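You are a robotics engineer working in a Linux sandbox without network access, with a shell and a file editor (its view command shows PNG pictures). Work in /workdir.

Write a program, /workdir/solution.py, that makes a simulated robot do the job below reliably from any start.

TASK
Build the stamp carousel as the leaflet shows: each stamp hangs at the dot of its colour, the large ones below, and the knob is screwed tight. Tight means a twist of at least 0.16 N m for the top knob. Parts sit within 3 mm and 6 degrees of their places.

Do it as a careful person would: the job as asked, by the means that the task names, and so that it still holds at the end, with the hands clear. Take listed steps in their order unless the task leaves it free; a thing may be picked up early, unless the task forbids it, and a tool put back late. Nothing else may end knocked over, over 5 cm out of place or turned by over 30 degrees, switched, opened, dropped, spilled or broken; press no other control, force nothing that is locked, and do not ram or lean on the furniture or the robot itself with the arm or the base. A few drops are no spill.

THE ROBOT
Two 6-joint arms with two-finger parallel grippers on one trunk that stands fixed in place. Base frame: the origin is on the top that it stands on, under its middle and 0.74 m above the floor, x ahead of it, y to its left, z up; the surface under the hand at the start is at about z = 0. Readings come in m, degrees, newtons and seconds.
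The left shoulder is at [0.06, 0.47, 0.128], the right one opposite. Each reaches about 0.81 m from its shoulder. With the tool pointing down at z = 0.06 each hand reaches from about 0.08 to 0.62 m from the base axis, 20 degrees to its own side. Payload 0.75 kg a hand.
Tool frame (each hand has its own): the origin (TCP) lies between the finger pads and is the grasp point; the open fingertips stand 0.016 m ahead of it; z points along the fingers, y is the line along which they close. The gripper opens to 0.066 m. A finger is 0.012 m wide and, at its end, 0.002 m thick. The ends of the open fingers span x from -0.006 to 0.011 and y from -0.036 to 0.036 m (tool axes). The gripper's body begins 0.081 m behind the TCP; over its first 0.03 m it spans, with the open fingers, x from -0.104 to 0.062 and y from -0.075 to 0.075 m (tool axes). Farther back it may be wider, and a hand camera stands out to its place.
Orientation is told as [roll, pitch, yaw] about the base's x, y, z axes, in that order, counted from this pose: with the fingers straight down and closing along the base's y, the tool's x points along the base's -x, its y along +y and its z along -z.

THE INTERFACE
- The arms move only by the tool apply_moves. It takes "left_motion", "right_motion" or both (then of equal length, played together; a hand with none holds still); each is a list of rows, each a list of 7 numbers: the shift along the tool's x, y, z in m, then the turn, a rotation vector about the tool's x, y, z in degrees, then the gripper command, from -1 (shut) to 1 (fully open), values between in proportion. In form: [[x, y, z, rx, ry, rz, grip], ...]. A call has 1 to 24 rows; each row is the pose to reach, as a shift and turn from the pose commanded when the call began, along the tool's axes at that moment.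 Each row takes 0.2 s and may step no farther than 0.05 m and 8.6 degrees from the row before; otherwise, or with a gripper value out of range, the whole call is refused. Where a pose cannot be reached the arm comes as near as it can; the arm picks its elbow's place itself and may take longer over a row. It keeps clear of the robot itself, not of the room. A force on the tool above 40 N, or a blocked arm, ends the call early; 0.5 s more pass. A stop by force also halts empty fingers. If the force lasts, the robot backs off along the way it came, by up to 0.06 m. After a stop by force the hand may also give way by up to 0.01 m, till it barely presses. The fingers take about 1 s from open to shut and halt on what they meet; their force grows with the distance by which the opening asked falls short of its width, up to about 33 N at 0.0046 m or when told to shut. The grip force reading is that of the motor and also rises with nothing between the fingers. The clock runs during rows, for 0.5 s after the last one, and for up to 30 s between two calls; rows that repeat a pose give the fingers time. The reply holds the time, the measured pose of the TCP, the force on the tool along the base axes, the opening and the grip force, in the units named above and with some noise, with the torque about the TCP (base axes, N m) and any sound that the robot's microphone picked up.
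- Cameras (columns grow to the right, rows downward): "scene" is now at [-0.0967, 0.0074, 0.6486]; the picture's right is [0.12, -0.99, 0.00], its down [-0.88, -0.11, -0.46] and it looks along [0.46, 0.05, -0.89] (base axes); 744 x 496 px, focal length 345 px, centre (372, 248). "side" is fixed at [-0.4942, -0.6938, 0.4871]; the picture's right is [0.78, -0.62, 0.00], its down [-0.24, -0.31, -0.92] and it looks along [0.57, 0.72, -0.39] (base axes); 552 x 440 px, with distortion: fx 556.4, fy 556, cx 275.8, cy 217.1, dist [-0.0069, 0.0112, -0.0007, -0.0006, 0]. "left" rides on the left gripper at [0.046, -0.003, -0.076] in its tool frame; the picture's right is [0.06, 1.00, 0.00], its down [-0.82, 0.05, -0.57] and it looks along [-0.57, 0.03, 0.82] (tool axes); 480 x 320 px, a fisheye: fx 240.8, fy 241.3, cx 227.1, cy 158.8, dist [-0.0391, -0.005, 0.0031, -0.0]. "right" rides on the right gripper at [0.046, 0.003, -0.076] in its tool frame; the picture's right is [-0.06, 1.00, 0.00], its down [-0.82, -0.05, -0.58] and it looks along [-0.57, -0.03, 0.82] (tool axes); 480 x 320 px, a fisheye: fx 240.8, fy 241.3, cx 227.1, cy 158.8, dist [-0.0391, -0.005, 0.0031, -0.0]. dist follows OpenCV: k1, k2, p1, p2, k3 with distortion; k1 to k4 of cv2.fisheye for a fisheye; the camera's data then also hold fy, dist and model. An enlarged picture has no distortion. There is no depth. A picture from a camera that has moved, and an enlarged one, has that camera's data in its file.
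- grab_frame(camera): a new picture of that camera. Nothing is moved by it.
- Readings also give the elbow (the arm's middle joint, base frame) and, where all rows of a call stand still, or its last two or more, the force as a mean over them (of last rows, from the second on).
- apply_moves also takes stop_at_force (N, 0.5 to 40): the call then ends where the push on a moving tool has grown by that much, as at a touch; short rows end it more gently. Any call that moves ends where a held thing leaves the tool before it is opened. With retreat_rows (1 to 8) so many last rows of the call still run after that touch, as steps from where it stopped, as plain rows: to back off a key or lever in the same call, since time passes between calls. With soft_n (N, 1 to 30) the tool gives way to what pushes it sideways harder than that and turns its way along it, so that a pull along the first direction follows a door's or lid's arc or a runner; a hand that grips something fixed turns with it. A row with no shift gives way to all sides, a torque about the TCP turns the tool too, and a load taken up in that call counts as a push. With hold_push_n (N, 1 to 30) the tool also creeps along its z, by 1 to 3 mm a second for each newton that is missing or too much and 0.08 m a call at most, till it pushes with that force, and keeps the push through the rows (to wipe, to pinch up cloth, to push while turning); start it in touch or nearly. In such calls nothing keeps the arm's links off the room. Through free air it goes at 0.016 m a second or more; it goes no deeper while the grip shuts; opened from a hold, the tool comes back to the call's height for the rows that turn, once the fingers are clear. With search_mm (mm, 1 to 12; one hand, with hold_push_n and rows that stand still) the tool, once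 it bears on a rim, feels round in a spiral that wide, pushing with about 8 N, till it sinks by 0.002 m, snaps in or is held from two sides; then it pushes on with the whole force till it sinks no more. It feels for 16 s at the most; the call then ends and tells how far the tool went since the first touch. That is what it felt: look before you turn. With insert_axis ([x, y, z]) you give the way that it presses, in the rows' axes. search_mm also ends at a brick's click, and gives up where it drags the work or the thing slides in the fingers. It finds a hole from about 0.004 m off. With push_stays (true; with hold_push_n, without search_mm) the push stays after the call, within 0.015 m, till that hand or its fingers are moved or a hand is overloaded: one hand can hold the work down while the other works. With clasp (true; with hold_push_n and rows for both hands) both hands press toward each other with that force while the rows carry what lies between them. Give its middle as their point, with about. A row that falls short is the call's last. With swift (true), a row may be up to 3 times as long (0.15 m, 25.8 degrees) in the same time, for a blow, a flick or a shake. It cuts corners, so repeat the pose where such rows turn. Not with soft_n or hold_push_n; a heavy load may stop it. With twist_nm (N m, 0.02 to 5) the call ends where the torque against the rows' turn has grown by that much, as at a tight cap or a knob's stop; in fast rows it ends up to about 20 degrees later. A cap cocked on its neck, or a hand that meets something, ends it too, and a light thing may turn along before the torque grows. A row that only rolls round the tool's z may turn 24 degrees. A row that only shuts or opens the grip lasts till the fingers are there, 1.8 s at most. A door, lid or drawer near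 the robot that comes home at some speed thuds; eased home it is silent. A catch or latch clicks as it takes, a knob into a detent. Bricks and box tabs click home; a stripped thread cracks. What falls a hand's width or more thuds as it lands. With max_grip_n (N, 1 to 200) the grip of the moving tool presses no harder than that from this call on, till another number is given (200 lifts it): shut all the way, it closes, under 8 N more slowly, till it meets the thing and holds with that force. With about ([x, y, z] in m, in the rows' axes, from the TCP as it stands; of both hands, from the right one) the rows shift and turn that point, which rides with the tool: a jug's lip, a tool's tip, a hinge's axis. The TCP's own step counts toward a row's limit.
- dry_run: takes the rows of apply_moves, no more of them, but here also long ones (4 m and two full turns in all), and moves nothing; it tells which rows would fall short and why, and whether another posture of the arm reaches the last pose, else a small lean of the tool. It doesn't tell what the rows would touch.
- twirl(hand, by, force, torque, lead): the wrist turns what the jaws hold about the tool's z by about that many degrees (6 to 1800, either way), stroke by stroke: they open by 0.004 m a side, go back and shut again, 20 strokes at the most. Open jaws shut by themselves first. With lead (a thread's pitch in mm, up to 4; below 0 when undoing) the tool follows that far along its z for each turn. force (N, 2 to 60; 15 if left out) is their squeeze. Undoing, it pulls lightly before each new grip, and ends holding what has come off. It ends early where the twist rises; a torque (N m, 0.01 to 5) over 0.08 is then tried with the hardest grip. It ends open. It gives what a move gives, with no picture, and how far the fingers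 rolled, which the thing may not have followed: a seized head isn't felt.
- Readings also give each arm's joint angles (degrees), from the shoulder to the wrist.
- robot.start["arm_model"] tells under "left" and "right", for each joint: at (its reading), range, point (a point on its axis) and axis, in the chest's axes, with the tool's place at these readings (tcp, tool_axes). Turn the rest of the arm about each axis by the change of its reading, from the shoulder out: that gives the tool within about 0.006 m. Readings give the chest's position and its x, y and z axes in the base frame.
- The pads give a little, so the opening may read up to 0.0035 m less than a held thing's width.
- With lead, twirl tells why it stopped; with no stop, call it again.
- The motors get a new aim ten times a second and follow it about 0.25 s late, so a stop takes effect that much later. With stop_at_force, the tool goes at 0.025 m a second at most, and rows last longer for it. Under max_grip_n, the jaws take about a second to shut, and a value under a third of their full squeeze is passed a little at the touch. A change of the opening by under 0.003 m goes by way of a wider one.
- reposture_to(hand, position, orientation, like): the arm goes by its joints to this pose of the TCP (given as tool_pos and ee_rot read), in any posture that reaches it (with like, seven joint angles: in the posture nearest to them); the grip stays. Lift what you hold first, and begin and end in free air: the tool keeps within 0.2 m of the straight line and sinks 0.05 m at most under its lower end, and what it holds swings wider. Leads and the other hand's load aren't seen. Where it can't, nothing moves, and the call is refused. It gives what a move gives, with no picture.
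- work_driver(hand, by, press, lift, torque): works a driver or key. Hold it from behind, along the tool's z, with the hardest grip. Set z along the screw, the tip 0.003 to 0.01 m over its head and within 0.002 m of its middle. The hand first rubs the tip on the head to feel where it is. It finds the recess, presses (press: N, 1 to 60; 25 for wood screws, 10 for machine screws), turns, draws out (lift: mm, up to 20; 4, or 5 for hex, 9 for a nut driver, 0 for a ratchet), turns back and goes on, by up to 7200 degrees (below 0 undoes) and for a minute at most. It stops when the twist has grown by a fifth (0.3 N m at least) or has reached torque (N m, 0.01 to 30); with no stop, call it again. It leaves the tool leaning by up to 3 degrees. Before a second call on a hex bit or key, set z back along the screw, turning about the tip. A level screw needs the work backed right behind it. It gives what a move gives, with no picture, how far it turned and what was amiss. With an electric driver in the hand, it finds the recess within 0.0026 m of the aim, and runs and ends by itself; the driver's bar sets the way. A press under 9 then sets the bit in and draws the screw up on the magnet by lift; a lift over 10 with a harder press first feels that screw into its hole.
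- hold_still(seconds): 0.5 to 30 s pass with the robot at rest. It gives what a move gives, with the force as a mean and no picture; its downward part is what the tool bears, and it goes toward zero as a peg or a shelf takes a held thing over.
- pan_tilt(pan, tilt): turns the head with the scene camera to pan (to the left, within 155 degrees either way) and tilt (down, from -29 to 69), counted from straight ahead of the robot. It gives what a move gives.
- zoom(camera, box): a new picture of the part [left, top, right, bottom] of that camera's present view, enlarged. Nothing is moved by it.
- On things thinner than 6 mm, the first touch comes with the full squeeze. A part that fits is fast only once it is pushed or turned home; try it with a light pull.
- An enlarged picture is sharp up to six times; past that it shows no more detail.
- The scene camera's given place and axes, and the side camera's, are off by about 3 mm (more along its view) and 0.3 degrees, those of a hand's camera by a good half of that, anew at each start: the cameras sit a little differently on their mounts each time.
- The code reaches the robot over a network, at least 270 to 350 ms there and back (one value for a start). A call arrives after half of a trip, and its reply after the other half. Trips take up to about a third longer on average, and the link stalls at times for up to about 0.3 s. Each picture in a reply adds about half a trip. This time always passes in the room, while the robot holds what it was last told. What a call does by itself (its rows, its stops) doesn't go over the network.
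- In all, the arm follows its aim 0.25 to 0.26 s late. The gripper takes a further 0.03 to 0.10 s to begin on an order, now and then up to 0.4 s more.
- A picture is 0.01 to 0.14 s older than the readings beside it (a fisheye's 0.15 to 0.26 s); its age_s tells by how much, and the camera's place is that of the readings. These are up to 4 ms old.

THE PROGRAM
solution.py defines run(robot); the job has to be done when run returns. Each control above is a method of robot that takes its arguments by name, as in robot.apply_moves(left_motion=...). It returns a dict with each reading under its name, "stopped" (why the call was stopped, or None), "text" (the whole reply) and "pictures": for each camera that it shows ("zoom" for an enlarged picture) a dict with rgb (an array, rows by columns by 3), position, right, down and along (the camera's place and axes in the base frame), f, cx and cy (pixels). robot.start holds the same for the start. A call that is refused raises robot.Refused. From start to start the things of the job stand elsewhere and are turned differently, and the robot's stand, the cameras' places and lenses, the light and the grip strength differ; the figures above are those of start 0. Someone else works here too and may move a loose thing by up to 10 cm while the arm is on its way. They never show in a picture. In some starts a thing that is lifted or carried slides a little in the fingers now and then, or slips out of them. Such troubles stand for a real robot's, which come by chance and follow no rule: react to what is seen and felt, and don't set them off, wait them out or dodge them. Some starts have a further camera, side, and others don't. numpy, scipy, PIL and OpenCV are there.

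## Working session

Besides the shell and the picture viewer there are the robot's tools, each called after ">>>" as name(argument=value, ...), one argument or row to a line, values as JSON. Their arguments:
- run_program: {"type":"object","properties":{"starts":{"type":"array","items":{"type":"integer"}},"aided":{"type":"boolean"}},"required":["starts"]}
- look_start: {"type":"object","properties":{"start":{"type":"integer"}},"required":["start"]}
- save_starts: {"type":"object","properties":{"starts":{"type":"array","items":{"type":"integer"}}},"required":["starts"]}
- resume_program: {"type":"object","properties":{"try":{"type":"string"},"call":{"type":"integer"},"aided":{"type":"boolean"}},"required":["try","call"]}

Start 0 reads:
clock: 0.0
left_tool_pos: [0.3948, 0.4704, 0.2026]
left_ee_rot: [0.0, 0.9, -0.2]
left_wrist_force: [0.4, -0.1, -0.7]
left_ft_torque: [0.0, 0.03, -0.04]
left_width: 0.066
left_grasp_force: 0.1
left_joint angles: [0.0, -3.8, 0.0, 99.3, 0.0, 85.4, -0.3]
left_elbow: [0.099, 0.4701, 0.431]
right_tool_pos: [0.3626, -0.3791, 0.3032]
right_ee_rot: [-0.4, 1.0, 0.1]
right_wrist_force: [0.7, 0.7, 0.7]
right_ft_torque: [0.0, 0.0, 0.03]
right_width: 0.066
right_grasp_force: 0.1
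right_joint angles: [16.7, -6.0, 0.0, 82.4, -0.1, 104.7, 16.6]
right_elbow: [0.0869, -0.462, 0.433]
chest position: [-0.0, -0.0001, 0.128]
chest axes: [[1.0, 0.0004, 0.0], [-0.0004, 1.0, 0.0], [0.0, 0.0, 1.0]]
head pan, tilt: [6.8, 62.5]
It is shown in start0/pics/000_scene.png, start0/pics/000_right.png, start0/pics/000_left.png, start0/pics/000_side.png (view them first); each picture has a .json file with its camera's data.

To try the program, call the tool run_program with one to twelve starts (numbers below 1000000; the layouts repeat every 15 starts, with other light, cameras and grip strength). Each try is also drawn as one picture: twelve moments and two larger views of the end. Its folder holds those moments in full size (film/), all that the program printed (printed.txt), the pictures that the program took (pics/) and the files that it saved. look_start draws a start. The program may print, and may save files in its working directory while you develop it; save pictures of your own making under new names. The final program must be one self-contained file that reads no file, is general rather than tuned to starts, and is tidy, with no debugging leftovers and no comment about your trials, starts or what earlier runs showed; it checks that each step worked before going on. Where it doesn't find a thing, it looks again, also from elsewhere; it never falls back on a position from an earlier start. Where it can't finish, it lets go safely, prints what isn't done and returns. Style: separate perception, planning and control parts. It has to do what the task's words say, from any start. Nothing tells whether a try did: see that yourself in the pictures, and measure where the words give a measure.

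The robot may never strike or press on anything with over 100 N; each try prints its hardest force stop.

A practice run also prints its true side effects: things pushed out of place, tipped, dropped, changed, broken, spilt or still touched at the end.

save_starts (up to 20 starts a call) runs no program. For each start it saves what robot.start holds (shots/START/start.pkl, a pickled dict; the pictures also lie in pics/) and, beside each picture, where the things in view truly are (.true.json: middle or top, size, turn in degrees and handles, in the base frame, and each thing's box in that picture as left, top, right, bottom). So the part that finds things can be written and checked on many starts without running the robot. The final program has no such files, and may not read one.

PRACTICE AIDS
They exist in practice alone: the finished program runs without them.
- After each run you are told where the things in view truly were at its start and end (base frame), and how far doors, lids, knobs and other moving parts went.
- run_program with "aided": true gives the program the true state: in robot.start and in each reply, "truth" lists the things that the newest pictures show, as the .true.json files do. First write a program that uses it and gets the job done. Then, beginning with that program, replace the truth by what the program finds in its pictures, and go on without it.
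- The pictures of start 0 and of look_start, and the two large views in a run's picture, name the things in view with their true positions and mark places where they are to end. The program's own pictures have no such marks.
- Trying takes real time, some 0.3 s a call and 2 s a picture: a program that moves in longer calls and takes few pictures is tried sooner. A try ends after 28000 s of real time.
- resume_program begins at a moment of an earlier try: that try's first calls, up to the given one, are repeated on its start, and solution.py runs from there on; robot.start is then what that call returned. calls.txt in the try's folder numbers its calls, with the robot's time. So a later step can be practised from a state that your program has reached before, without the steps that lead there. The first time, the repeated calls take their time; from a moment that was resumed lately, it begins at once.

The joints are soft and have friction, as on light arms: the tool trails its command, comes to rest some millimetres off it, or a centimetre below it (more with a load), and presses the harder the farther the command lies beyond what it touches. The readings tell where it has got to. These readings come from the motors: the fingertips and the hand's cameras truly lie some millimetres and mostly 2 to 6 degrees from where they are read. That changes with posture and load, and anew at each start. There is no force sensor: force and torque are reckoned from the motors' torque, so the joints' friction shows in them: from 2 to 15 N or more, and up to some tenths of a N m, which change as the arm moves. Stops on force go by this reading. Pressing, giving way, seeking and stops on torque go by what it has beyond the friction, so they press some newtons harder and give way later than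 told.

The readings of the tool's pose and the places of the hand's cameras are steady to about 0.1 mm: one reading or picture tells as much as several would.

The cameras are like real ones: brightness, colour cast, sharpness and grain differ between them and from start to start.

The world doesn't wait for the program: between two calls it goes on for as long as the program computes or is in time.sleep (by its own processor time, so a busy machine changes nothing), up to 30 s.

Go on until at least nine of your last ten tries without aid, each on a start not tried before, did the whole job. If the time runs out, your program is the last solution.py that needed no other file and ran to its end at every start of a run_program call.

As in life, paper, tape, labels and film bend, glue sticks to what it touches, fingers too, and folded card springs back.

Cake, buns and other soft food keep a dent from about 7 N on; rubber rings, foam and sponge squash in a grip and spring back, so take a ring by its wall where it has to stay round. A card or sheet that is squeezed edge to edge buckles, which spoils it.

```bash
cd /workdir; ls -laR . | head -50; for f in start0/pics/*.json; do echo $f; cat $f; echo; done; nproc; free -g; python3 -c "import cv2, scipy, numpy; print(cv2.__version__, scipy.__version__, numpy.__version__)"
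```

```text
.:
total 16
drwxr-xr-x  4 agent agent 4096 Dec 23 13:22 .
drwxr-xr-x 22 root  root  4096 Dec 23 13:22 ..
drwxr-xr-x  2 agent agent 4096 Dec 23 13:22 pics
drwxr-xr-x  3 agent agent 4096 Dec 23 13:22 start0

./pics:
total 8
drwxr-xr-x 2 agent agent 4096 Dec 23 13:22 .
drwxr-xr-x 4 agent agent 4096 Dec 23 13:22 ..

./start0:
total 12
drwxr-xr-x 3 agent agent 4096 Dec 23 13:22 .
drwxr-xr-x 4 agent agent 4096 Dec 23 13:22 ..
drwxr-xr-x 2 agent agent 4096 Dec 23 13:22 pics

./start0/pics:
total 1336
drwxr-xr-x 2 agent agent   4096 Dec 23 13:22 .
drwxr-xr-x 3 agent agent   4096 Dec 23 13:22 ..
-rw-r--r-- 1 agent agent    271 Jan  1  1970 000_left.json
-rw-r--r-- 1 agent agent 193495 Jan  1  1970 000_left.png
-rw-r--r-- 1 agent agent    273 Jan  1  1970 000_right.json
-rw-r--r-- 1 agent agent 202025 Jan  1  1970 000_right.png
-rw-r--r-- 1 agent agent    198 Jan  1  1970 000_scene.json
-rw-r--r-- 1 agent agent 568982 Jan  1  1970 000_scene.png
-rw-r--r-- 1 agent agent    279 Jan  1  1970 000_side.json
-rw-r--r-- 1 agent agent 368869 Jan  1  1970 000_side.png
start0/pics/000_left.json
{"position": [0.3488, 0.4679, 0.2795], "right": [-0.058, 0.9983, 0.0013], "down": [0.8255, 0.0473, 0.5624], "along": [0.5613, 0.0337, -0.8269], "f": 240.8, "cx": 227.1, "cy": 158.8, "fy": 241.3, "dist": [-0.0391, -0.005, 0.0031, -0.0], "model": "fisheye", "age_s": 0.249}
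start0/pics/000_right.json
{"position": [0.3174, -0.3753, 0.3802], "right": [0.056, 0.9984, -0.0075], "down": [0.8263, -0.042, 0.5617], "along": [0.5606, -0.0377, -0.8273], "f": 240.8, "cx": 227.1, "cy": 158.8, "fy": 241.3, "dist": [-0.0391, -0.005, 0.0031, -0.0], "model": "fisheye", "age_s": 0.213}
start0/pics/000_scene.json
{"position": [-0.0967, 0.0074, 0.6486], "right": [0.1186, -0.9929, 0.0], "down": [-0.881, -0.1052, -0.4612], "along": [0.4579, 0.0547, -0.8873], "f": 345.2, "cx": 372.0, "cy": 248.0, "age_s": 0.032}
start0/pics/000_side.json
{"position": [-0.4942, -0.6938, 0.4871], "right": [0.7844, -0.6202, 0.0], "down": [-0.2413, -0.3052, -0.9212], "along": [0.5714, 0.7226, -0.3891], "f": 556.4, "cx": 275.8, "cy": 217.1, "fy": 556.0, "dist": [-0.0069, 0.0112, -0.0007, -0.0006, 0], "model": "radial", "age_s": 0.05}
2
               total        used        free      shared  buff/cache   available
Mem:               3           0           3           0           0           3
Swap:              0           0           0
4.12.0 1.16.1 2.3.5
```

View /workdir/start0/pics/000_scene.png

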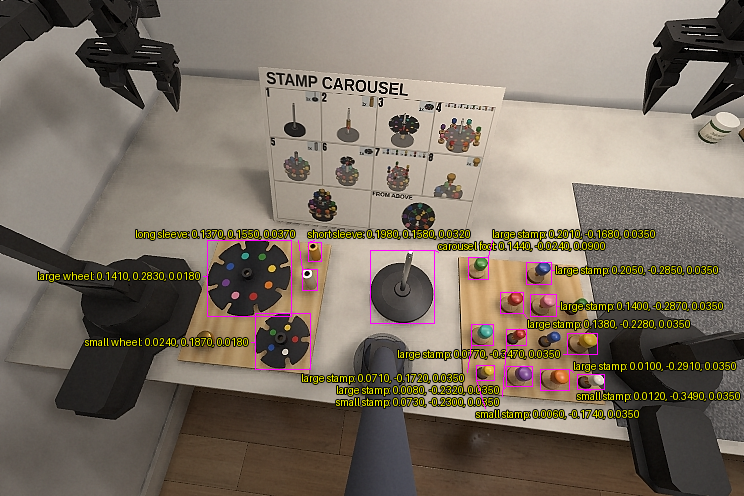

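View /workdir/start0/pics/000_right.png

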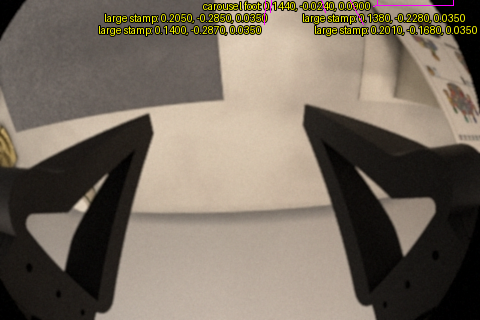

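View /workdir/start0/pics/000_left.png

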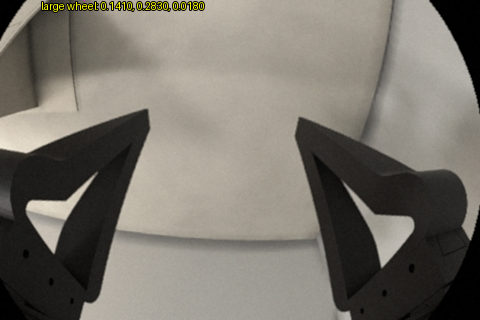

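View /workdir/start0/pics/000_side.png

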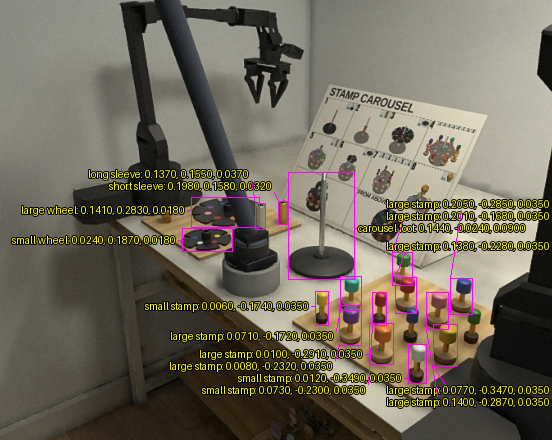

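>>> save_starts(
  starts=[0,1,2,3,4,5,6,7,8,9,10,11,12,13,14],
)

```text
shots/0: start.pkl, pics/000_scene.true.json, pics/000_right.true.json, pics/000_left.true.json, pics/000_side.true.json
shots/1: start.pkl, pics/000_scene.true.json, pics/000_right.true.json, pics/000_left.true.json, pics/000_side.true.json
shots/2: start.pkl, pics/000_scene.true.json, pics/000_right.true.json, pics/000_left.true.json, pics/000_side.true.json
shots/3: start.pkl, pics/000_scene.true.json, pics/000_right.true.json, pics/000_left.true.json, pics/000_side.true.json
shots/4: start.pkl, pics/000_scene.true.json, pics/000_right.true.json, pics/000_left.true.json, pics/000_side.true.json
shots/5: start.pkl, pics/000_scene.true.json, pics/000_right.true.json, pics/000_left.true.json, pics/000_side.true.json
shots/6: start.pkl, pics/000_scene.true.json, pics/000_right.true.json, pics/000_left.true.json, pics/000_side.true.json
shots/7: start.pkl, pics/000_scene.true.json, pics/000_right.true.json, pics/000_left.true.json, pics/000_side.true.json
shots/8: start.pkl, pics/000_scene.true.json, pics/000_right.true.json, pics/000_left.true.json, pics/000_side.true.json
shots/9: start.pkl, pics/000_scene.true.json, pics/000_right.true.json, pics/000_left.true.json, pics/000_side.true.json
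shots/10: start.pkl, pics/000_scene.true.json, pics/000_right.true.json, pics/000_left.true.json, pics/000_side.true.json
shots/11: start.pkl, pics/000_scene.true.json, pics/000_right.true.json, pics/000_left.true.json, pics/000_side.true.json
shots/12: start.pkl, pics/000_scene.true.json, pics/000_right.true.json, pics/000_left.true.json, pics/000_side.true.json
shots/13: start.pkl, pics/000_scene.true.json, pics/000_right.true.json, pics/000_left.true.json, pics/000_side.true.json
shots/14: start.pkl, pics/000_scene.true.json, pics/000_right.true.json, pics/000_left.true.json, pics/000_side.true.json
```

```bash
cd /workdir; ls -R shots | head -40; cat shots/0/pics/*scene*.true.json; python3 -c "
import pickle
d=pickle.load(open('shots/0/start.pkl','rb'))
for k,v in d.items():
    if k!='pictures': print(k,v)
"
```

```text
shots:
0
1
10
11
12
13
14
2
3
4
5
6
7
8
9

shots/0:
pics
start.pkl

shots/0/pics:
000_left.json
000_left.png
000_left.true.json
000_right.json
000_right.png
000_right.true.json
000_scene.json
000_scene.png
000_scene.true.json
000_side.json
000_side.png
000_side.true.json

shots/1:
pics
start.pkl

shots/1/pics:
{"time_s": 0.0, "things": [{"name": "carousel foot", "centre": [0.144, -0.024, 0.09], "size": [0.124, 0.124, 0.181], "yaw": -67.0, "tilt": 0, "foot_top_z": [0.0, 0.181], "box": [370, 250, 434, 323]}, {"name": "short sleeve", "centre": [0.198, 0.158, 0.032], "size": [0.02, 0.02, 0.048], "yaw": -89.0, "tilt": 0, "foot_top_z": [0.008, 0.056], "box": [308, 242, 321, 261]}, {"name": "large wheel", "centre": [0.141, 0.283, 0.018], "size": [0.163, 0.163, 0.02], "yaw": -64.0, "tilt": 0, "foot_top_z": [0.008, 0.028], "box": [207, 240, 291, 316]}, {"name": "large stamp", "centre": [0.138, -0.228, 0.035], "size": [0.032, 0.032, 0.053], "yaw": -88.0, "tilt":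 0, "foot_top_z": [0.008, 0.061], "box": [500, 292, 523, 313]}, {"name": "large stamp", "centre": [0.01, -0.291, 0.035], "size": [0.032, 0.032, 0.053], "yaw": -88.0, "tilt": 0, "foot_top_z": [0.008, 0.061], "box": [540, 369, 569, 390]}, {"name": "large stamp", "centre": [0.077, -0.347, 0.035], "size": [0.032, 0.032, 0.053], "yaw": -88.0, "tilt": 0, "foot_top_z": [0.008, 0.061], "box": [567, 333, 597, 354]}, {"name": "large stamp", "centre": [0.201, -0.168, 0.035], "size": [0.032, 0.032, 0.053], "yaw": -88.0, "tilt": 0, "foot_top_z": [0.008, 0.061], "box": [468, 257, 488, 279]}, {"name": "large stamp", "centre": [0.071, -0.172, 0.035], "size": [0.032, 0.032, 0.053], "yaw": -88.0, "tilt": 0, "foot_top_z": [0.008, 0.061], "box": [471, 324, 493, 345]}, {"name": "large stamp", "centre": [0.205, -0.285, 0.035], "size": [0.032, 0.032, 0.053], "yaw": -88.0, "tilt": 0, "foot_top_z": [0.008, 0.061], "box": [526, 262, 551, 284]}, {"name": "large stamp", "centre": [0.008, -0.232, 0.035], "size": [0.032, 0.032, 0.053], "yaw": -88.0, "tilt": 0, "foot_top_z": [0.008, 0.061], "box": [506, 366, 532, 386]}, {"name": "large stamp", "centre": [0.14, -0.287, 0.035], "size": [0.032, 0.032, 0.053], "yaw": -88.0, "tilt": 0, "foot_top_z": [0.008, 0.061], "box": [530, 294, 556, 316]}, {"name": "long sleeve", "centre": [0.137, 0.155, 0.037], "size": [0.02, 0.02, 0.058], "yaw": -89.0, "tilt": 0, "foot_top_z": [0.008, 0.066], "box": [302, 269, 317, 290]}, {"name": "small wheel", "centre": [0.024, 0.187, 0.018], "size": [0.1, 0.1, 0.02], "yaw": -64.0, "tilt": 0, "foot_top_z": [0.008, 0.028], "box": [255, 313, 310, 369]}, {"name": "small stamp", "centre": [0.012, -0.349, 0.035], "size": [0.02, 0.02, 0.053], "yaw": -88.0, "tilt": 0, "foot_top_z": [0.008, 0.061], "box": [577, 374, 604, 389]}, {"name": "small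 stamp", "centre": [0.073, -0.23, 0.035], "size": [0.02, 0.02, 0.053], "yaw": -88.0, "tilt": 0, "foot_top_z": [0.008, 0.061], "box": [506, 329, 526, 345]}, {"name": "small stamp", "centre": [0.006, -0.174, 0.035], "size": [0.02, 0.02, 0.053], "yaw": -88.0, "tilt": 0, "foot_top_z": [0.008, 0.061], "box": [476, 365, 494, 380]}]}stopped None
text clock: 0.0
left_tool_pos: [0.3948, 0.4704, 0.2026]
left_ee_rot: [0.0, 0.9, -0.2]
left_wrist_force: [0.4, -0.1, -0.7]
left_ft_torque: [0.0, 0.03, -0.04]
left_width: 0.066
left_grasp_force: 0.1
left_joint angles: [0.0, -3.8, 0.0, 99.3, 0.0, 85.4, -0.3]
left_elbow: [0.099, 0.4701, 0.431]
right_tool_pos: [0.3626, -0.3791, 0.3032]
right_ee_rot: [-0.4, 1.0, 0.1]
right_wrist_force: [0.7, 0.7, 0.7]
right_ft_torque: [0.0, 0.0, 0.03]
right_width: 0.066
right_grasp_force: 0.1
right_joint angles: [16.7, -6.0, 0.0, 82.4, -0.1, 104.7, 16.6]
right_elbow: [0.0869, -0.462, 0.433]
chest position: [-0.0, -0.0001, 0.128]
chest axes: [[1.0, 0.0004, 0.0], [-0.0004, 1.0, 0.0], [0.0, 0.0, 1.0]]
head pan, tilt: [6.8, 62.5]
clock 0.0
left_tool_pos [0.3948, 0.4704, 0.2026]
left_ee_rot [0.0, 0.9, -0.2]
left_wrist_force [0.4, -0.1, -0.7]
left_ft_torque [0.0, 0.03, -0.04]
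left_width 0.066
left_grasp_force 0.1
left_joint angles [0.0, -3.8, 0.0, 99.3, 0.0, 85.4, -0.3]
left_elbow [0.099, 0.4701, 0.431]
right_tool_pos [0.3626, -0.3791, 0.3032]
right_ee_rot [-0.4, 1.0, 0.1]
right_wrist_force [0.7, 0.7, 0.7]
right_ft_torque [0.0, 0.0, 0.03]
right_width 0.066
right_grasp_force 0.1
right_joint angles [16.7, -6.0, 0.0, 82.4, -0.1, 104.7, 16.6]
right_elbow [0.0869, -0.462, 0.433]
chest position [-0.0, -0.0001, 0.128]
chest axes [[1.0, 0.0004, 0.0], [-0.0004, 1.0, 0.0], [0.0, 0.0, 1.0]]
head pan, tilt [6.8, 62.5]
arm_model {'left': {'at': [-0.01, -3.78, 0.0, 99.32, -0.03, 85.42, -0.25], 'range': [[-175.0, 175.0], [-104.0, 70.0], [0.0, 0.0], [2.0, 178.0], [-175.0, 175.0], [-105.0, 126.0], [-175.0, 175.0]], 'point': [[0.06, 0.47, -0.048], [0.06, 0.47, 0.0], [0.06, 0.47, 0.0], [0.0996, 0.47, 0.3033], [0.2987, 0.47, 0.284], [0.3982, 0.47, 0.2744], [0.3965, 0.4701, 0.1696]], 'axis': [[0.0, 0.0, -1.0], [-0.0001, 1.0, 0.0], [0.0, 0.0, 0.0], [-0.0001, 1.0, 0.0], [-0.9953, -0.0001, 0.0965], [0.0, 1.0, 0.0005], [0.0168, -0.0005, 0.9999]], 'slides': [False, False, False, False, False, False, False], 'tcp': [0.395, 0.4701, 0.0746], 'tool_axes': [[-0.9999, 0.0035, 0.016], [0.0035, 1.0, 0.0004], [-0.016, 0.0005, -0.9999]]}, 'right': {'at': [16.75, -5.98, 0.0, 82.38, -0.06, 104.7, 16.57], 'range': [[-175.0, 175.0], [-104.0, 70.0], [0.0, 0.0], [2.0, 178.0], [-175.0, 175.0], [-105.0, 126.0], [-175.0, 175.0]], 'point': [[0.06, -0.47, -0.048], [0.06, -0.47, 0.0], [0.06, -0.47, 0.0], [0.0868, -0.4619, 0.3046], [0.273, -0.4059, 0.3516], [0.366, -0.3779, 0.3751], [0.3641, -0.3786, 0.2704]], 'axis': [[0.0, 0.0, 1.0], [-0.2881, 0.9576, 0.0], [0.0, 0.0, 0.0], [-0.2881, 0.9576, 0.0], [0.9307, 0.2801, 0.2351], [-0.2879, 0.9577, -0.001], [-0.0181, -0.0065, -0.9998]], 'slides':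 [False, False, False, False, False, False, False], 'tcp': [0.3625, -0.3792, 0.1754], 'tool_axes': [[-0.9998, -0.002, 0.0174], [-0.0021, 1.0, -0.0065], [-0.0174, -0.0065, -0.9998]]}}
```

```bash
cd /workdir; python3 -c "
from PIL import Image
for g,rng in enumerate([range(1,7),range(7,13),[13,14,0]]):
    im=Image.new('RGB',(744*2,496*3))
    for k,i in enumerate(rng):
        a=Image.open(f'shots/{i}/pics/000_scene.png'); print(i,a.size)
        im.paste(a,((k%2)*744,(k//2)*496))
    im.save(f'pics/m{g}.png')
"
python3 -c "
import json,pickle
for i in range(15):
    d=pickle.load(open(f'shots/{i}/start.pkl','rb'))
    p=d['pictures']['scene']
    print(i,list(d['pictures']),p['position'],p['f'],d['head pan, tilt'],d['chest position'], d['left_tool_pos'], d['right_tool_pos'], d['arm_model']['left']['point'][0],d['arm_model']['right']['point'][0])
    seen={}
    for c in ['scene','side','left','right']:
        try: t=json.load(open(f'shots/{i}/pics/000_{c}.true.json'))['things']
        except: continue
        for x in t: seen[(x['name'],tuple(x['centre']))]=x
    n=0
    for k,x in sorted(seen.items()):
        if 'stamp' in k[0]: n+=1; continue
        print('    ',x['name'],x['centre'],x['size'],x['yaw'],x['foot_top_z'])
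    print('    stamps',n, set((k[0],tuple(x['size'])) for k,x in seen.items() if 'stamp' in k[0]))
"
```

```text
1 (744, 496)
2 (744, 496)
3 (744, 496)
4 (744, 496)
5 (744, 496)
6 (744, 496)
7 (744, 496)
8 (744, 496)
9 (744, 496)
10 (744, 496)
11 (744, 496)
12 (744, 496)
13 (744, 496)
14 (744, 496)
0 (744, 496)
0 ['scene', 'right', 'left', 'side'] [-0.0967  0.0074  0.6486] 345.2 [6.8, 62.5] [-0.0, -0.0001, 0.128] [0.3948, 0.4704, 0.2026] [0.3626, -0.3791, 0.3032] [0.06, 0.47, -0.048] [0.06, -0.47, -0.048]
     carousel foot [0.144, -0.024, 0.09] [0.124, 0.124, 0.181] -67.0 [0.0, 0.181]
     large wheel [0.141, 0.283, 0.018] [0.163, 0.163, 0.02] -64.0 [0.008, 0.028]
     long sleeve [0.137, 0.155, 0.037] [0.02, 0.02, 0.058] -89.0 [0.008, 0.066]
     short sleeve [0.198, 0.158, 0.032] [0.02, 0.02, 0.048] -89.0 [0.008, 0.056]
     small wheel [0.024, 0.187, 0.018] [0.1, 0.1, 0.02] -64.0 [0.008, 0.028]
    stamps 11 {('small stamp', (0.02, 0.02, 0.053)), ('large stamp', (0.032, 0.032, 0.053))}
1 ['scene', 'right', 'left', 'side'] [-0.1042  0.0027  0.6421] 370.4 [2.9, 68.8] [0.0, 0.0001, 0.128] [0.3958, 0.4701, 0.2811] [0.3611, -0.4335, 0.2885] [0.06, 0.47, -0.048] [0.06, -0.47, -0.048]
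     carousel foot [0.138, -0.006, 0.09] [0.124, 0.124, 0.181] -77.0 [0.0, 0.181]
     large wheel [0.131, 0.268, 0.018] [0.163, 0.163, 0.02] -58.0 [0.008, 0.028]
     long sleeve [0.14, 0.141, 0.037] [0.02, 0.02, 0.058] -83.0 [0.008, 0.066]
     short sleeve [0.201, 0.15, 0.032] [0.02, 0.02, 0.048] -83.0 [0.008, 0.056]
     small wheel [0.025, 0.161, 0.018] [0.1, 0.1, 0.02] -58.0 [0.008, 0.028]
    stamps 11 {('small stamp', (0.02, 0.02, 0.053)), ('large stamp', (0.032, 0.032, 0.053))}
2 ['scene', 'right', 'left', 'side'] [-0.1007  0.0022  0.6449] 384.4 [2.2, 66.1] [0.0002, 0.0001, 0.1281] [0.3959, 0.4685, 0.2795] [0.3096, -0.3641, 0.2867] [0.06, 0.47, -0.048] [0.06, -0.47, -0.048]
     carousel foot [0.16, -0.04, 0.09] [0.124, 0.124, 0.181] -93.0 [0.0, 0.181]
     large wheel [0.141, 0.272, 0.018] [0.163, 0.163, 0.02] -69.0 [0.008, 0.028]
     long sleeve [0.126, 0.145, 0.037] [0.02, 0.02, 0.058] -94.0 [0.008, 0.066]
     short sleeve [0.188, 0.142, 0.032] [0.02, 0.02, 0.048] -94.0 [0.008, 0.056]
     small wheel [0.017, 0.187, 0.018] [0.1, 0.1, 0.02] -69.0 [0.008, 0.028]
    stamps 11 {('small stamp', (0.02, 0.02, 0.053)), ('large stamp', (0.032, 0.032, 0.053))}
3 ['scene', 'right', 'left', 'side'] [-0.1028 -0.0021  0.6432] 289.6 [-2.1, 67.7] [0.0002, 0.0002, 0.128] [0.3958, 0.4691, 0.2773] [0.36, -0.4769, 0.2847] [0.06, 0.47, -0.048] [0.06, -0.47, -0.048]
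     carousel foot [0.131, 0.017, 0.09] [0.124, 0.124, 0.181] -82.0 [0.0, 0.181]
     large wheel [0.137, 0.286, 0.018] [0.163, 0.163, 0.02] -56.0 [0.008, 0.028]
     long sleeve [0.15, 0.159, 0.037] [0.02, 0.02, 0.058] -81.0 [0.008, 0.066]
     short sleeve [0.211, 0.17, 0.032] [0.02, 0.02, 0.048] -81.0 [0.008, 0.056]
     small wheel [0.035, 0.176, 0.018] [0.1, 0.1, 0.02] -56.0 [0.008, 0.028]
    stamps 11 {('small stamp', (0.02, 0.02, 0.053)), ('large stamp', (0.032, 0.032, 0.053))}
4 ['scene', 'right', 'left', 'side'] [-0.1041 -0.0007  0.6422] 328.6 [-0.7, 68.8] [-0.0, -0.0001, 0.1281] [0.394, 0.4689, 0.2019] [0.3052, -0.4299, 0.3292] [0.06, 0.47, -0.048] [0.06, -0.47, -0.048]
     carousel foot [0.149, 0.024, 0.09] [0.124, 0.124, 0.181] -95.0 [0.0, 0.181]
     large wheel [0.151, 0.296, 0.018] [0.163, 0.163, 0.02] -63.0 [0.008, 0.028]
     long sleeve [0.149, 0.168, 0.037] [0.02, 0.02, 0.058] -88.0 [0.008, 0.066]
     short sleeve [0.211, 0.172, 0.032] [0.02, 0.02, 0.048] -88.0 [0.008, 0.056]
     small wheel [0.036, 0.198, 0.018] [0.1, 0.1, 0.02] -63.0 [0.008, 0.028]
    stamps 11 {('small stamp', (0.02, 0.02, 0.053)), ('large stamp', (0.032, 0.032, 0.053))}
5 ['scene', 'right', 'left', 'side'] [-0.101   0.0105  0.6452] 337.3 [10.1, 65.7] [-0.0, 0.0001, 0.128] [0.2881, -0.002, 0.2155] [0.3464, -0.4395, 0.2794] [0.06, 0.47, -0.048] [0.06, -0.47, -0.048]
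     carousel foot [0.138, 0.009, 0.09] [0.124, 0.124, 0.181] -109.0 [0.0, 0.181]
     large wheel [0.141, 0.292, 0.018] [0.163, 0.163, 0.02] -63.0 [0.008, 0.028]
     long sleeve [0.14, 0.164, 0.037] [0.02, 0.02, 0.058] -88.0 [0.008, 0.066]
     short sleeve [0.202, 0.169, 0.032] [0.02, 0.02, 0.048] -88.0 [0.008, 0.056]
     small wheel [0.027, 0.193, 0.018] [0.1, 0.1, 0.02] -63.0 [0.008, 0.028]
    stamps 11 {('small stamp', (0.02, 0.02, 0.053)), ('large stamp', (0.032, 0.032, 0.053))}
6 ['scene', 'right', 'left', 'side'] [-0.1054  0.0122  0.6422] 302.6 [12.6, 68.8] [-0.0001, -0.0, 0.128] [0.3954, 0.4698, 0.242] [0.321, -0.3702, 0.2497] [0.06, 0.47, -0.048] [0.06, -0.47, -0.048]
     carousel foot [0.145, -0.037, 0.09] [0.124, 0.124, 0.181] -83.0 [0.0, 0.181]
     large wheel [0.147, 0.269, 0.018] [0.163, 0.163, 0.02] -67.0 [0.008, 0.028]
     long sleeve [0.137, 0.141, 0.037] [0.02, 0.02, 0.058] -92.0 [0.008, 0.066]
     short sleeve [0.199, 0.141, 0.032] [0.02, 0.02, 0.048] -92.0 [0.008, 0.056]
     small wheel [0.026, 0.178, 0.018] [0.1, 0.1, 0.02] -67.0 [0.008, 0.028]
    stamps 11 {('small stamp', (0.02, 0.02, 0.053)), ('large stamp', (0.032, 0.032, 0.053))}
7 ['scene', 'right', 'left', 'side'] [-0.1009  0.0058  0.6449] 365.9 [5.6, 66.0] [0.0, 0.0001, 0.1279] [0.3944, 0.4703, 0.202] [0.2823, -0.3941, 0.3181] [0.06, 0.47, -0.048] [0.06, -0.47, -0.048]
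     carousel foot [0.162, -0.022, 0.09] [0.124, 0.124, 0.181] -85.0 [0.0, 0.181]
     large wheel [0.137, 0.277, 0.018] [0.163, 0.163, 0.02] -64.0 [0.008, 0.028]
     long sleeve [0.134, 0.149, 0.037] [0.02, 0.02, 0.058] -89.0 [0.008, 0.066]
     short sleeve [0.196, 0.152, 0.032] [0.02, 0.02, 0.048] -89.0 [0.008, 0.056]
     small wheel [0.022, 0.18, 0.018] [0.1, 0.1, 0.02] -64.0 [0.008, 0.028]
    stamps 11 {('small stamp', (0.02, 0.02, 0.053)), ('large stamp', (0.032, 0.032, 0.053))}
8 ['scene', 'right', 'left', 'side'] [-0.1039  0.0073  0.6426] 364.1 [7.4, 68.2] [0.0, -0.0, 0.1279] [0.394, 0.4719, 0.2017] [0.3213, -0.3663, 0.3367] [0.06, 0.47, -0.048] [0.06, -0.47, -0.048]
     carousel foot [0.173, 0.015, 0.09] [0.124, 0.124, 0.181] -81.0 [0.0, 0.181]
     large wheel [0.146, 0.274, 0.018] [0.163, 0.163, 0.02] -60.0 [0.008, 0.028]
     long sleeve [0.152, 0.146, 0.037] [0.02, 0.02, 0.058] -85.0 [0.008, 0.066]
     short sleeve [0.213, 0.153, 0.032] [0.02, 0.02, 0.048] -85.0 [0.008, 0.056]
     small wheel [0.037, 0.17, 0.018] [0.1, 0.1, 0.02] -60.0 [0.008, 0.028]
    stamps 11 {('small stamp', (0.02, 0.02, 0.053)), ('large stamp', (0.032, 0.032, 0.053))}
9 ['scene', 'right', 'left', 'side'] [-0.0976  0.0083  0.6479] 339.2 [7.6, 63.2] [-0.0, 0.0001, 0.1279] [0.395, 0.4689, 0.2326] [0.3242, -0.445, 0.2401] [0.06, 0.47, -0.048] [0.06, -0.47, -0.048]
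     carousel foot [0.16, -0.045, 0.09] [0.124, 0.124, 0.181] -102.0 [0.0, 0.181]
     large wheel [0.14, 0.291, 0.018] [0.163, 0.163, 0.02] -55.0 [0.008, 0.028]
     long sleeve [0.157, 0.163, 0.037] [0.02, 0.02, 0.058] -80.0 [0.008, 0.066]
     short sleeve [0.218, 0.176, 0.032] [0.02, 0.02, 0.048] -80.0 [0.008, 0.056]
     small wheel [0.041, 0.177, 0.018] [0.1, 0.1, 0.02] -55.0 [0.008, 0.028]
    stamps 11 {('small stamp', (0.02, 0.02, 0.053)), ('large stamp', (0.032, 0.032, 0.053))}
10 ['scene', 'right', 'left', 'side'] [-0.1049 -0.0096  0.6421] 297.2 [-9.8, 68.8] [0.0001, 0.0, 0.128] [0.3945, 0.4692, 0.2024] [0.2962, -0.3798, 0.3108] [0.06, 0.47, -0.048] [0.06, -0.47, -0.048]
     carousel foot [0.155, -0.007, 0.09] [0.124, 0.124, 0.181] -70.0 [0.0, 0.181]
     large wheel [0.142, 0.26, 0.018] [0.163, 0.163, 0.02] -63.0 [0.008, 0.028]
     long sleeve [0.139, 0.132, 0.037] [0.02, 0.02, 0.058] -88.0 [0.008, 0.066]
     short sleeve [0.201, 0.135, 0.032] [0.02, 0.02, 0.048] -88.0 [0.008, 0.056]
     small wheel [0.026, 0.163, 0.018] [0.1, 0.1, 0.02] -63.0 [0.008, 0.028]
    stamps 11 {('small stamp', (0.02, 0.02, 0.053)), ('large stamp', (0.032, 0.032, 0.053))}
11 ['scene', 'right', 'left', 'side'] [-0.1041  0.0022  0.6422] 316.7 [2.3, 68.8] [-0.0002, -0.0, 0.1279] [0.3945, 0.4687, 0.2019] [0.3452, -0.3613, 0.3174] [0.06, 0.47, -0.048] [0.06, -0.47, -0.048]
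     carousel foot [0.143, -0.016, 0.09] [0.124, 0.124, 0.181] -87.0 [0.0, 0.181]
     large wheel [0.144, 0.277, 0.018] [0.163, 0.163, 0.02] -58.0 [0.008, 0.028]
     long sleeve [0.155, 0.15, 0.037] [0.02, 0.02, 0.058] -83.0 [0.008, 0.066]
     short sleeve [0.216, 0.16, 0.032] [0.02, 0.02, 0.048] -83.0 [0.008, 0.056]
     small wheel [0.039, 0.169, 0.018] [0.1, 0.1, 0.02] -58.0 [0.008, 0.028]
    stamps 11 {('small stamp', (0.02, 0.02, 0.053)), ('large stamp', (0.032, 0.032, 0.053))}
12 ['scene', 'right', 'left', 'side'] [-0.102   0.0008  0.6438] 372.8 [0.8, 67.1] [-0.0001, -0.0001, 0.128] [0.3959, 0.4708, 0.2641] [0.3618, -0.4362, 0.2706] [0.06, 0.47, -0.048] [0.06, -0.47, -0.048]
     carousel foot [0.147, -0.023, 0.09] [0.124, 0.124, 0.181] -107.0 [0.0, 0.181]
     large wheel [0.145, 0.294, 0.018] [0.163, 0.163, 0.02] -70.0 [0.008, 0.028]
     long sleeve [0.129, 0.167, 0.037] [0.02, 0.02, 0.058] -95.0 [0.008, 0.066]
     short sleeve [0.191, 0.164, 0.032] [0.02, 0.02, 0.048] -95.0 [0.008, 0.056]
     small wheel [0.02, 0.21, 0.018] [0.1, 0.1, 0.02] -70.0 [0.008, 0.028]
    stamps 11 {('small stamp', (0.02, 0.02, 0.053)), ('large stamp', (0.032, 0.032, 0.053))}
13 ['scene', 'right', 'left', 'side'] [-0.1052  0.0112  0.6422] 282.8 [11.5, 68.8] [0.0, 0.0001, 0.1278] [0.3944, 0.4684, 0.2018] [0.2753, -0.3155, 0.3467] [0.06, 0.47, -0.048] [0.06, -0.47, -0.048]
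     carousel foot [0.143, 0.009, 0.09] [0.124, 0.124, 0.181] -61.0 [0.0, 0.181]
     large wheel [0.143, 0.293, 0.018] [0.163, 0.163, 0.02] -67.0 [0.008, 0.028]
     long sleeve [0.133, 0.165, 0.037] [0.02, 0.02, 0.058] -92.0 [0.008, 0.066]
     short sleeve [0.195, 0.165, 0.032] [0.02, 0.02, 0.048] -92.0 [0.008, 0.056]
     small wheel [0.023, 0.202, 0.018] [0.1, 0.1, 0.02] -67.0 [0.008, 0.028]
    stamps 11 {('small stamp', (0.02, 0.02, 0.053)), ('large stamp', (0.032, 0.032, 0.053))}
14 ['scene', 'right', 'left', 'side'] [-0.0973  0.0062  0.648 ] 278.2 [5.7, 63.1] [-0.0, 0.0001, 0.128] [0.394, 0.4698, 0.2019] [0.2646, -0.3249, 0.3432] [0.06, 0.47, -0.048] [0.06, -0.47, -0.048]
     carousel foot [0.165, 0.016, 0.09] [0.124, 0.124, 0.181] -88.0 [0.0, 0.181]
     large wheel [0.145, 0.287, 0.018] [0.163, 0.163, 0.02] -72.0 [0.008, 0.028]
     long sleeve [0.124, 0.161, 0.037] [0.02, 0.02, 0.058] -97.0 [0.008, 0.066]
     short sleeve [0.186, 0.156, 0.032] [0.02, 0.02, 0.048] -97.0 [0.008, 0.056]
     small wheel [0.017, 0.208, 0.018] [0.1, 0.1, 0.02] -72.0 [0.008, 0.028]
    stamps 11 {('small stamp', (0.02, 0.02, 0.053)), ('large stamp', (0.032, 0.032, 0.053))}
```

View /workdir/pics/m0.png

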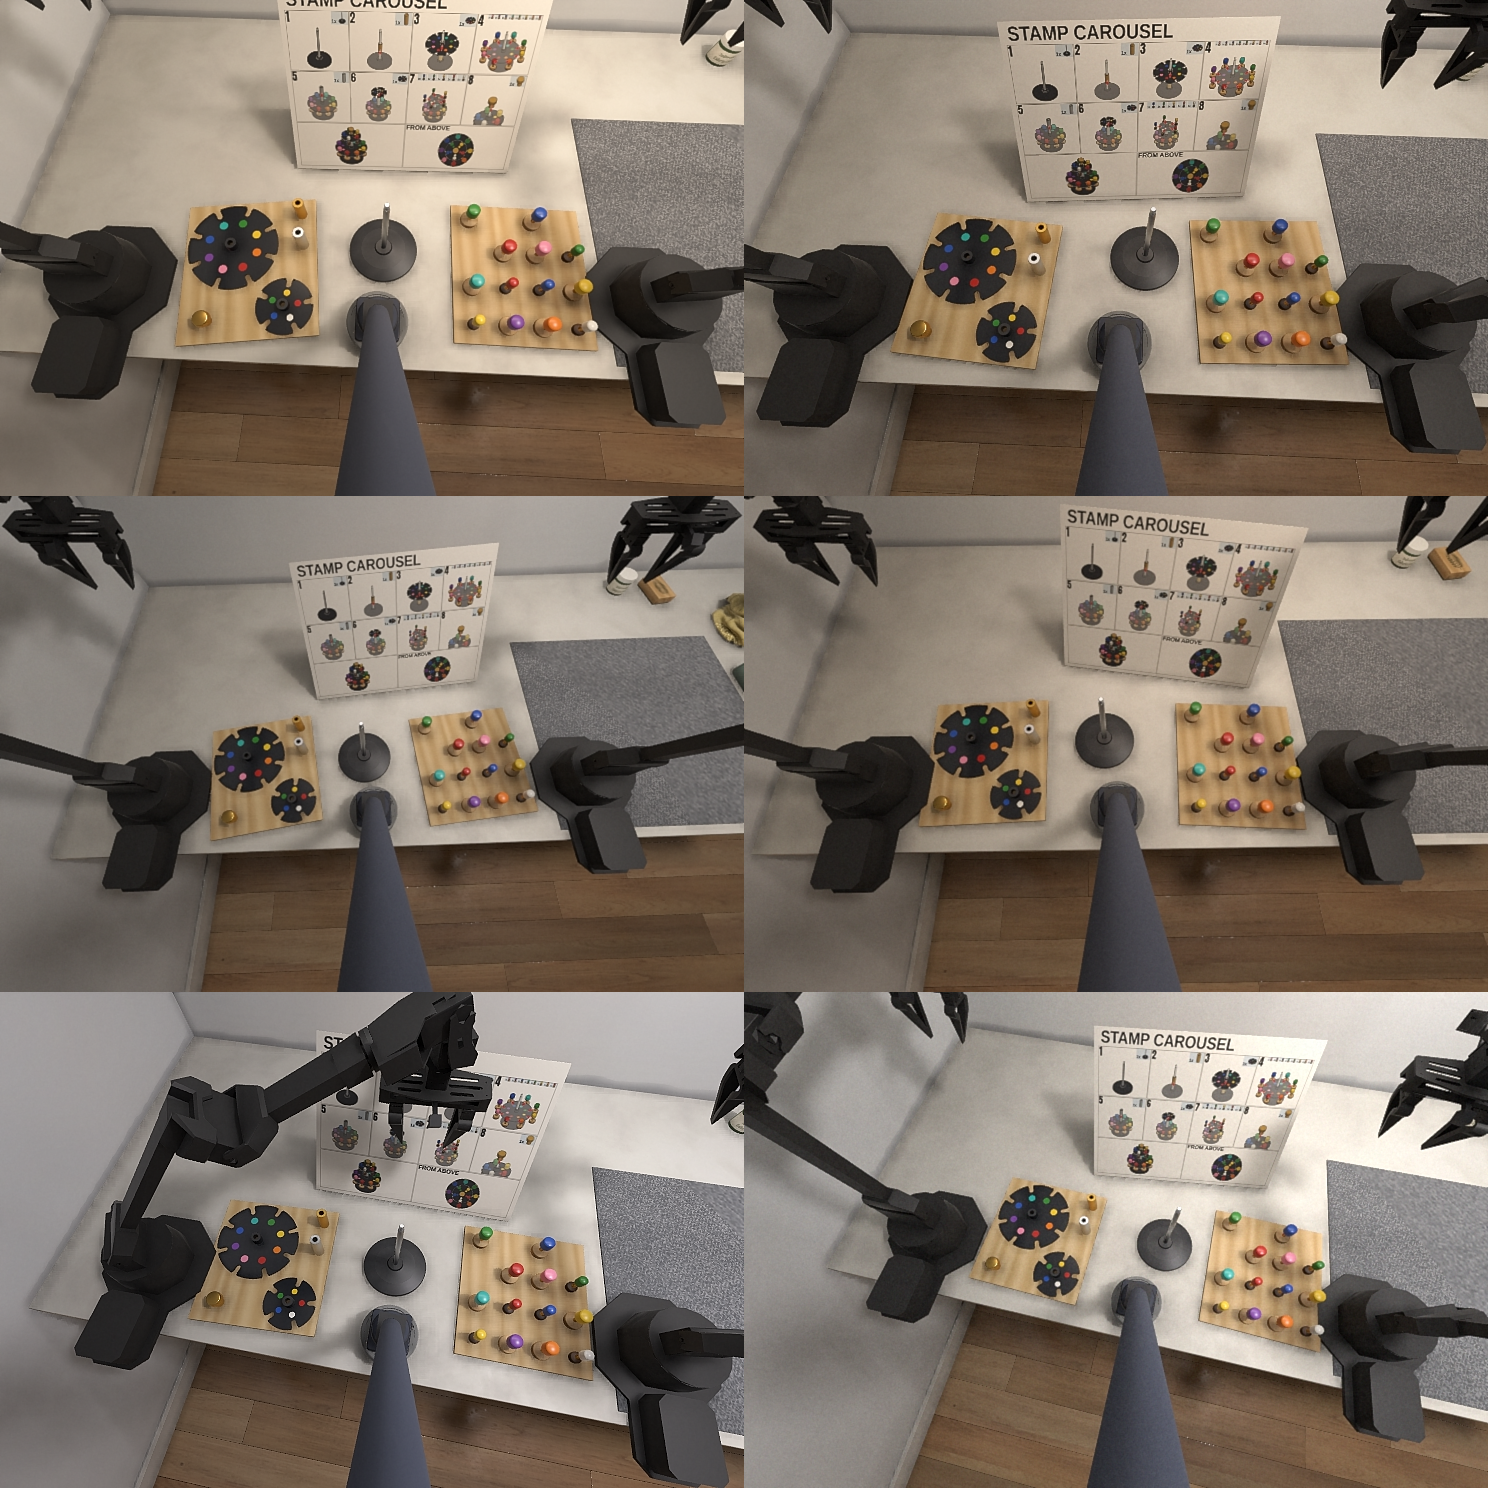

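```bash
cd /workdir; cat > solution.py <<'E'
import pickle
def run(robot):
    print([m for m in dir(robot) if not m.startswith('_')])
    out=[]
    for cam,box in [('scene',[250,60,515,236]),('scene',[260,84,384,166]),('scene',[372,88,496,170]),('scene',[260,135,384,225]),('scene',[365,140,496,235]),
                    ('scene',[190,236,314,320]),('scene',[220,295,344,378]),('scene',[270,225,394,308]),('scene',[340,245,464,328]),('scene',[150,300,274,383]),
                    ('scene',[450,250,574,333]),('scene',[460,315,610,400]),
                    ('side',[270,165,380,285]),('side',[180,180,300,270]),('side',[305,265,405,365]),('side',[280,80,490,270])]:
        r=robot.zoom(camera=cam,box=box)
        p=r['pictures']['zoom']
        print(box,p['rgb'].shape,{k:v for k,v in p.items() if k!='rgb'}, r.get('clock'))
    print(r['text'])
    print(r.keys())
    print(robot.start.get('truth'))
E
```

```text
(no output)
```

>>> run_program(
  starts=[0],
  aided=true,
)

```text
start 0: the program ran to its end; ended at 8 s after 16 calls; force stops 0; side effects: none; picture: runs/002_start0/film.png
truly, at the start (base frame, m): carousel foot middle [0.144, -0.024, 0.09], turned -67.0 degrees; short sleeve middle [0.198, 0.158, 0.032], turned -89.0 degrees; large wheel middle [0.141, 0.283, 0.018], turned -64.0 degrees; large stamp middle [0.138, -0.228, 0.035], turned -88.0 degrees; large stamp middle [0.01, -0.291, 0.035], turned -88.0 degrees; large stamp middle [0.077, -0.347, 0.035], turned -88.0 degrees; large stamp middle [0.201, -0.168, 0.035], turned -88.0 degrees; large stamp middle [0.071, -0.172, 0.035], turned -88.0 degrees; large stamp middle [0.205, -0.285, 0.035], turned -88.0 degrees; large stamp middle [0.008, -0.232, 0.035], turned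 -88.0 degrees; large stamp middle [0.14, -0.287, 0.035], turned -88.0 degrees; long sleeve middle [0.137, 0.155, 0.037], turned -89.0 degrees; small wheel middle [0.024, 0.187, 0.018], turned -64.0 degrees; small stamp middle [0.012, -0.349, 0.035], turned -88.0 degrees; small stamp middle [0.073, -0.23, 0.035], turned -88.0 degrees; small stamp middle [0.006, -0.174, 0.035], turned -88.0 degrees
truly, at the end (base frame, m): carousel foot middle [0.144, -0.024, 0.09], turned -67.0 degrees; short sleeve middle [0.198, 0.158, 0.032], turned -89.0 degrees; large wheel middle [0.141, 0.283, 0.018], turned -64.0 degrees; large stamp middle [0.138, -0.228, 0.035], turned -88.0 degrees; large stamp middle [0.01, -0.291, 0.035], turned -88.0 degrees; large stamp middle [0.077, -0.347, 0.035], turned -88.0 degrees; large stamp middle [0.201, -0.168, 0.035], turned -88.0 degrees; large stamp middle [0.071, -0.172, 0.035], turned -88.0 degrees; large stamp middle [0.205, -0.285, 0.035], turned -88.0 degrees; large stamp middle [0.008, -0.232, 0.035], turned -88.0 degrees; large stamp middle [0.14, -0.287, 0.035], turned -88.0 degrees; long sleeve middle [0.137, 0.155, 0.037], turned -89.0 degrees; small wheel middle [0.024, 0.187, 0.018], turned -64.0 degrees; small stamp middle [0.012, -0.349, 0.035], turned -88.0 degrees; small stamp middle [0.073, -0.23, 0.035], turned -88.0 degrees; small stamp middle [0.006, -0.174, 0.035], turned -88.0 degrees
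 1294.6, 'cx': 21.4, 'cy': 319.4, 'age_s': 0.045} None
2.33 times; it has an f, cx and cy of its own
dict_keys(['stopped', 'text', '2.33 times; it has an f, cx and cy of its own', 'truth', 'pictures'])
[{'name': 'carousel foot', 'centre': [0.144, -0.024, 0.09], 'size': [0.124, 0.124, 0.181], 'yaw': -67.0, 'tilt': 0, 'foot_top_z': [0.0, 0.181]}, {'name': 'short sleeve', 'centre': [0.198, 0.158, 0.032], 'size': [0.02, 0.02, 0.048], 'yaw': -89.0, 'tilt': 0, 'foot_top_z': [0.008, 0.056]}, {'name': 'large wheel', 'centre': [0.141, 0.283, 0.018], 'size': [0.163, 0.163, 0.02], 'yaw': -64.0, 'tilt': 0, 'foot_top_z': [0.008, 0.028]}, {'name': 'large stamp', 'centre': [0.138, -0.228, 0.035], 'size': [0.032, 0.032, 0.053], 'yaw': -88.0, 'tilt': 0, 'foot_top_z': [0.008, 0.061]}, {'name': 'large stamp', 'centre': [0.01, -0.291, 0.035], 'size': [0.032, 0.032, 0.053], 'yaw': -88.0, 'tilt': 0, 'foot_top_z': [0.008, 0.061]}, {'name': 'large stamp', 'centre': [0.077, -0.347, 0.035], 'size': [0.032, 0.032, 0.053], 'yaw': -88.0, 'tilt': 0, 'foot_top_z': [0.008, 0.061]}, {'name': 'large stamp', 'centre': [0.201, -0.168, 0.035], 'size': [0.032, 0.032, 0.053], 'yaw': -88.0, 'tilt': 0, 'foot_top_z': [0.008, 0.061]}, {'name': 'large stamp', 'centre': [0.071, -0.172, 0.035], 'size': [0.032, 0.032, 0.053], 'yaw': -88.0, 'tilt': 0, 'foot_top_z': [0.008, 0.061]}, {'name': 'large stamp', 'centre': [0.205, -0.285, 0.035], 'size': [0.032, 0.032, 0.053], 'yaw': -88.0, 'tilt': 0, 'foot_top_z': [0.008, 0.061]}, {'name': 'large stamp', 'centre': [0.008, -0.232, 0.035], 'size': [0.032, 0.032, 0.053], 'yaw': -88.0, 'tilt': 0, 'foot_top_z': [0.008, 0.061]}, {'name': 'large stamp', 'centre': [0.14, -0.287, 0.035], 'size': [0.032, 0.032, 0.053], 'yaw': -88.0, 'tilt': 0, 'foot_top_z': [0.008, 0.061]}, {'name': 'long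 sleeve', 'centre': [0.137, 0.155, 0.037], 'size': [0.02, 0.02, 0.058], 'yaw': -89.0, 'tilt': 0, 'foot_top_z': [0.008, 0.066]}, {'name': 'small wheel', 'centre': [0.024, 0.187, 0.018], 'size': [0.1, 0.1, 0.02], 'yaw': -64.0, 'tilt': 0, 'foot_top_z': [0.008, 0.028]}, {'name': 'small stamp', 'centre': [0.012, -0.349, 0.035], 'size': [0.02, 0.02, 0.053], 'yaw': -88.0, 'tilt': 0, 'foot_top_z': [0.008, 0.061]}, {'name': 'small stamp', 'centre': [0.073, -0.23, 0.035], 'size': [0.02, 0.02, 0.053], 'yaw': -88.0, 'tilt': 0, 'foot_top_z': [0.008, 0.061]}, {'name': 'small stamp', 'centre': [0.006, -0.174, 0.035], 'size': [0.02, 0.02, 0.053], 'yaw': -88.0, 'tilt': 0, 'foot_top_z': [0.008, 0.061]}]
```

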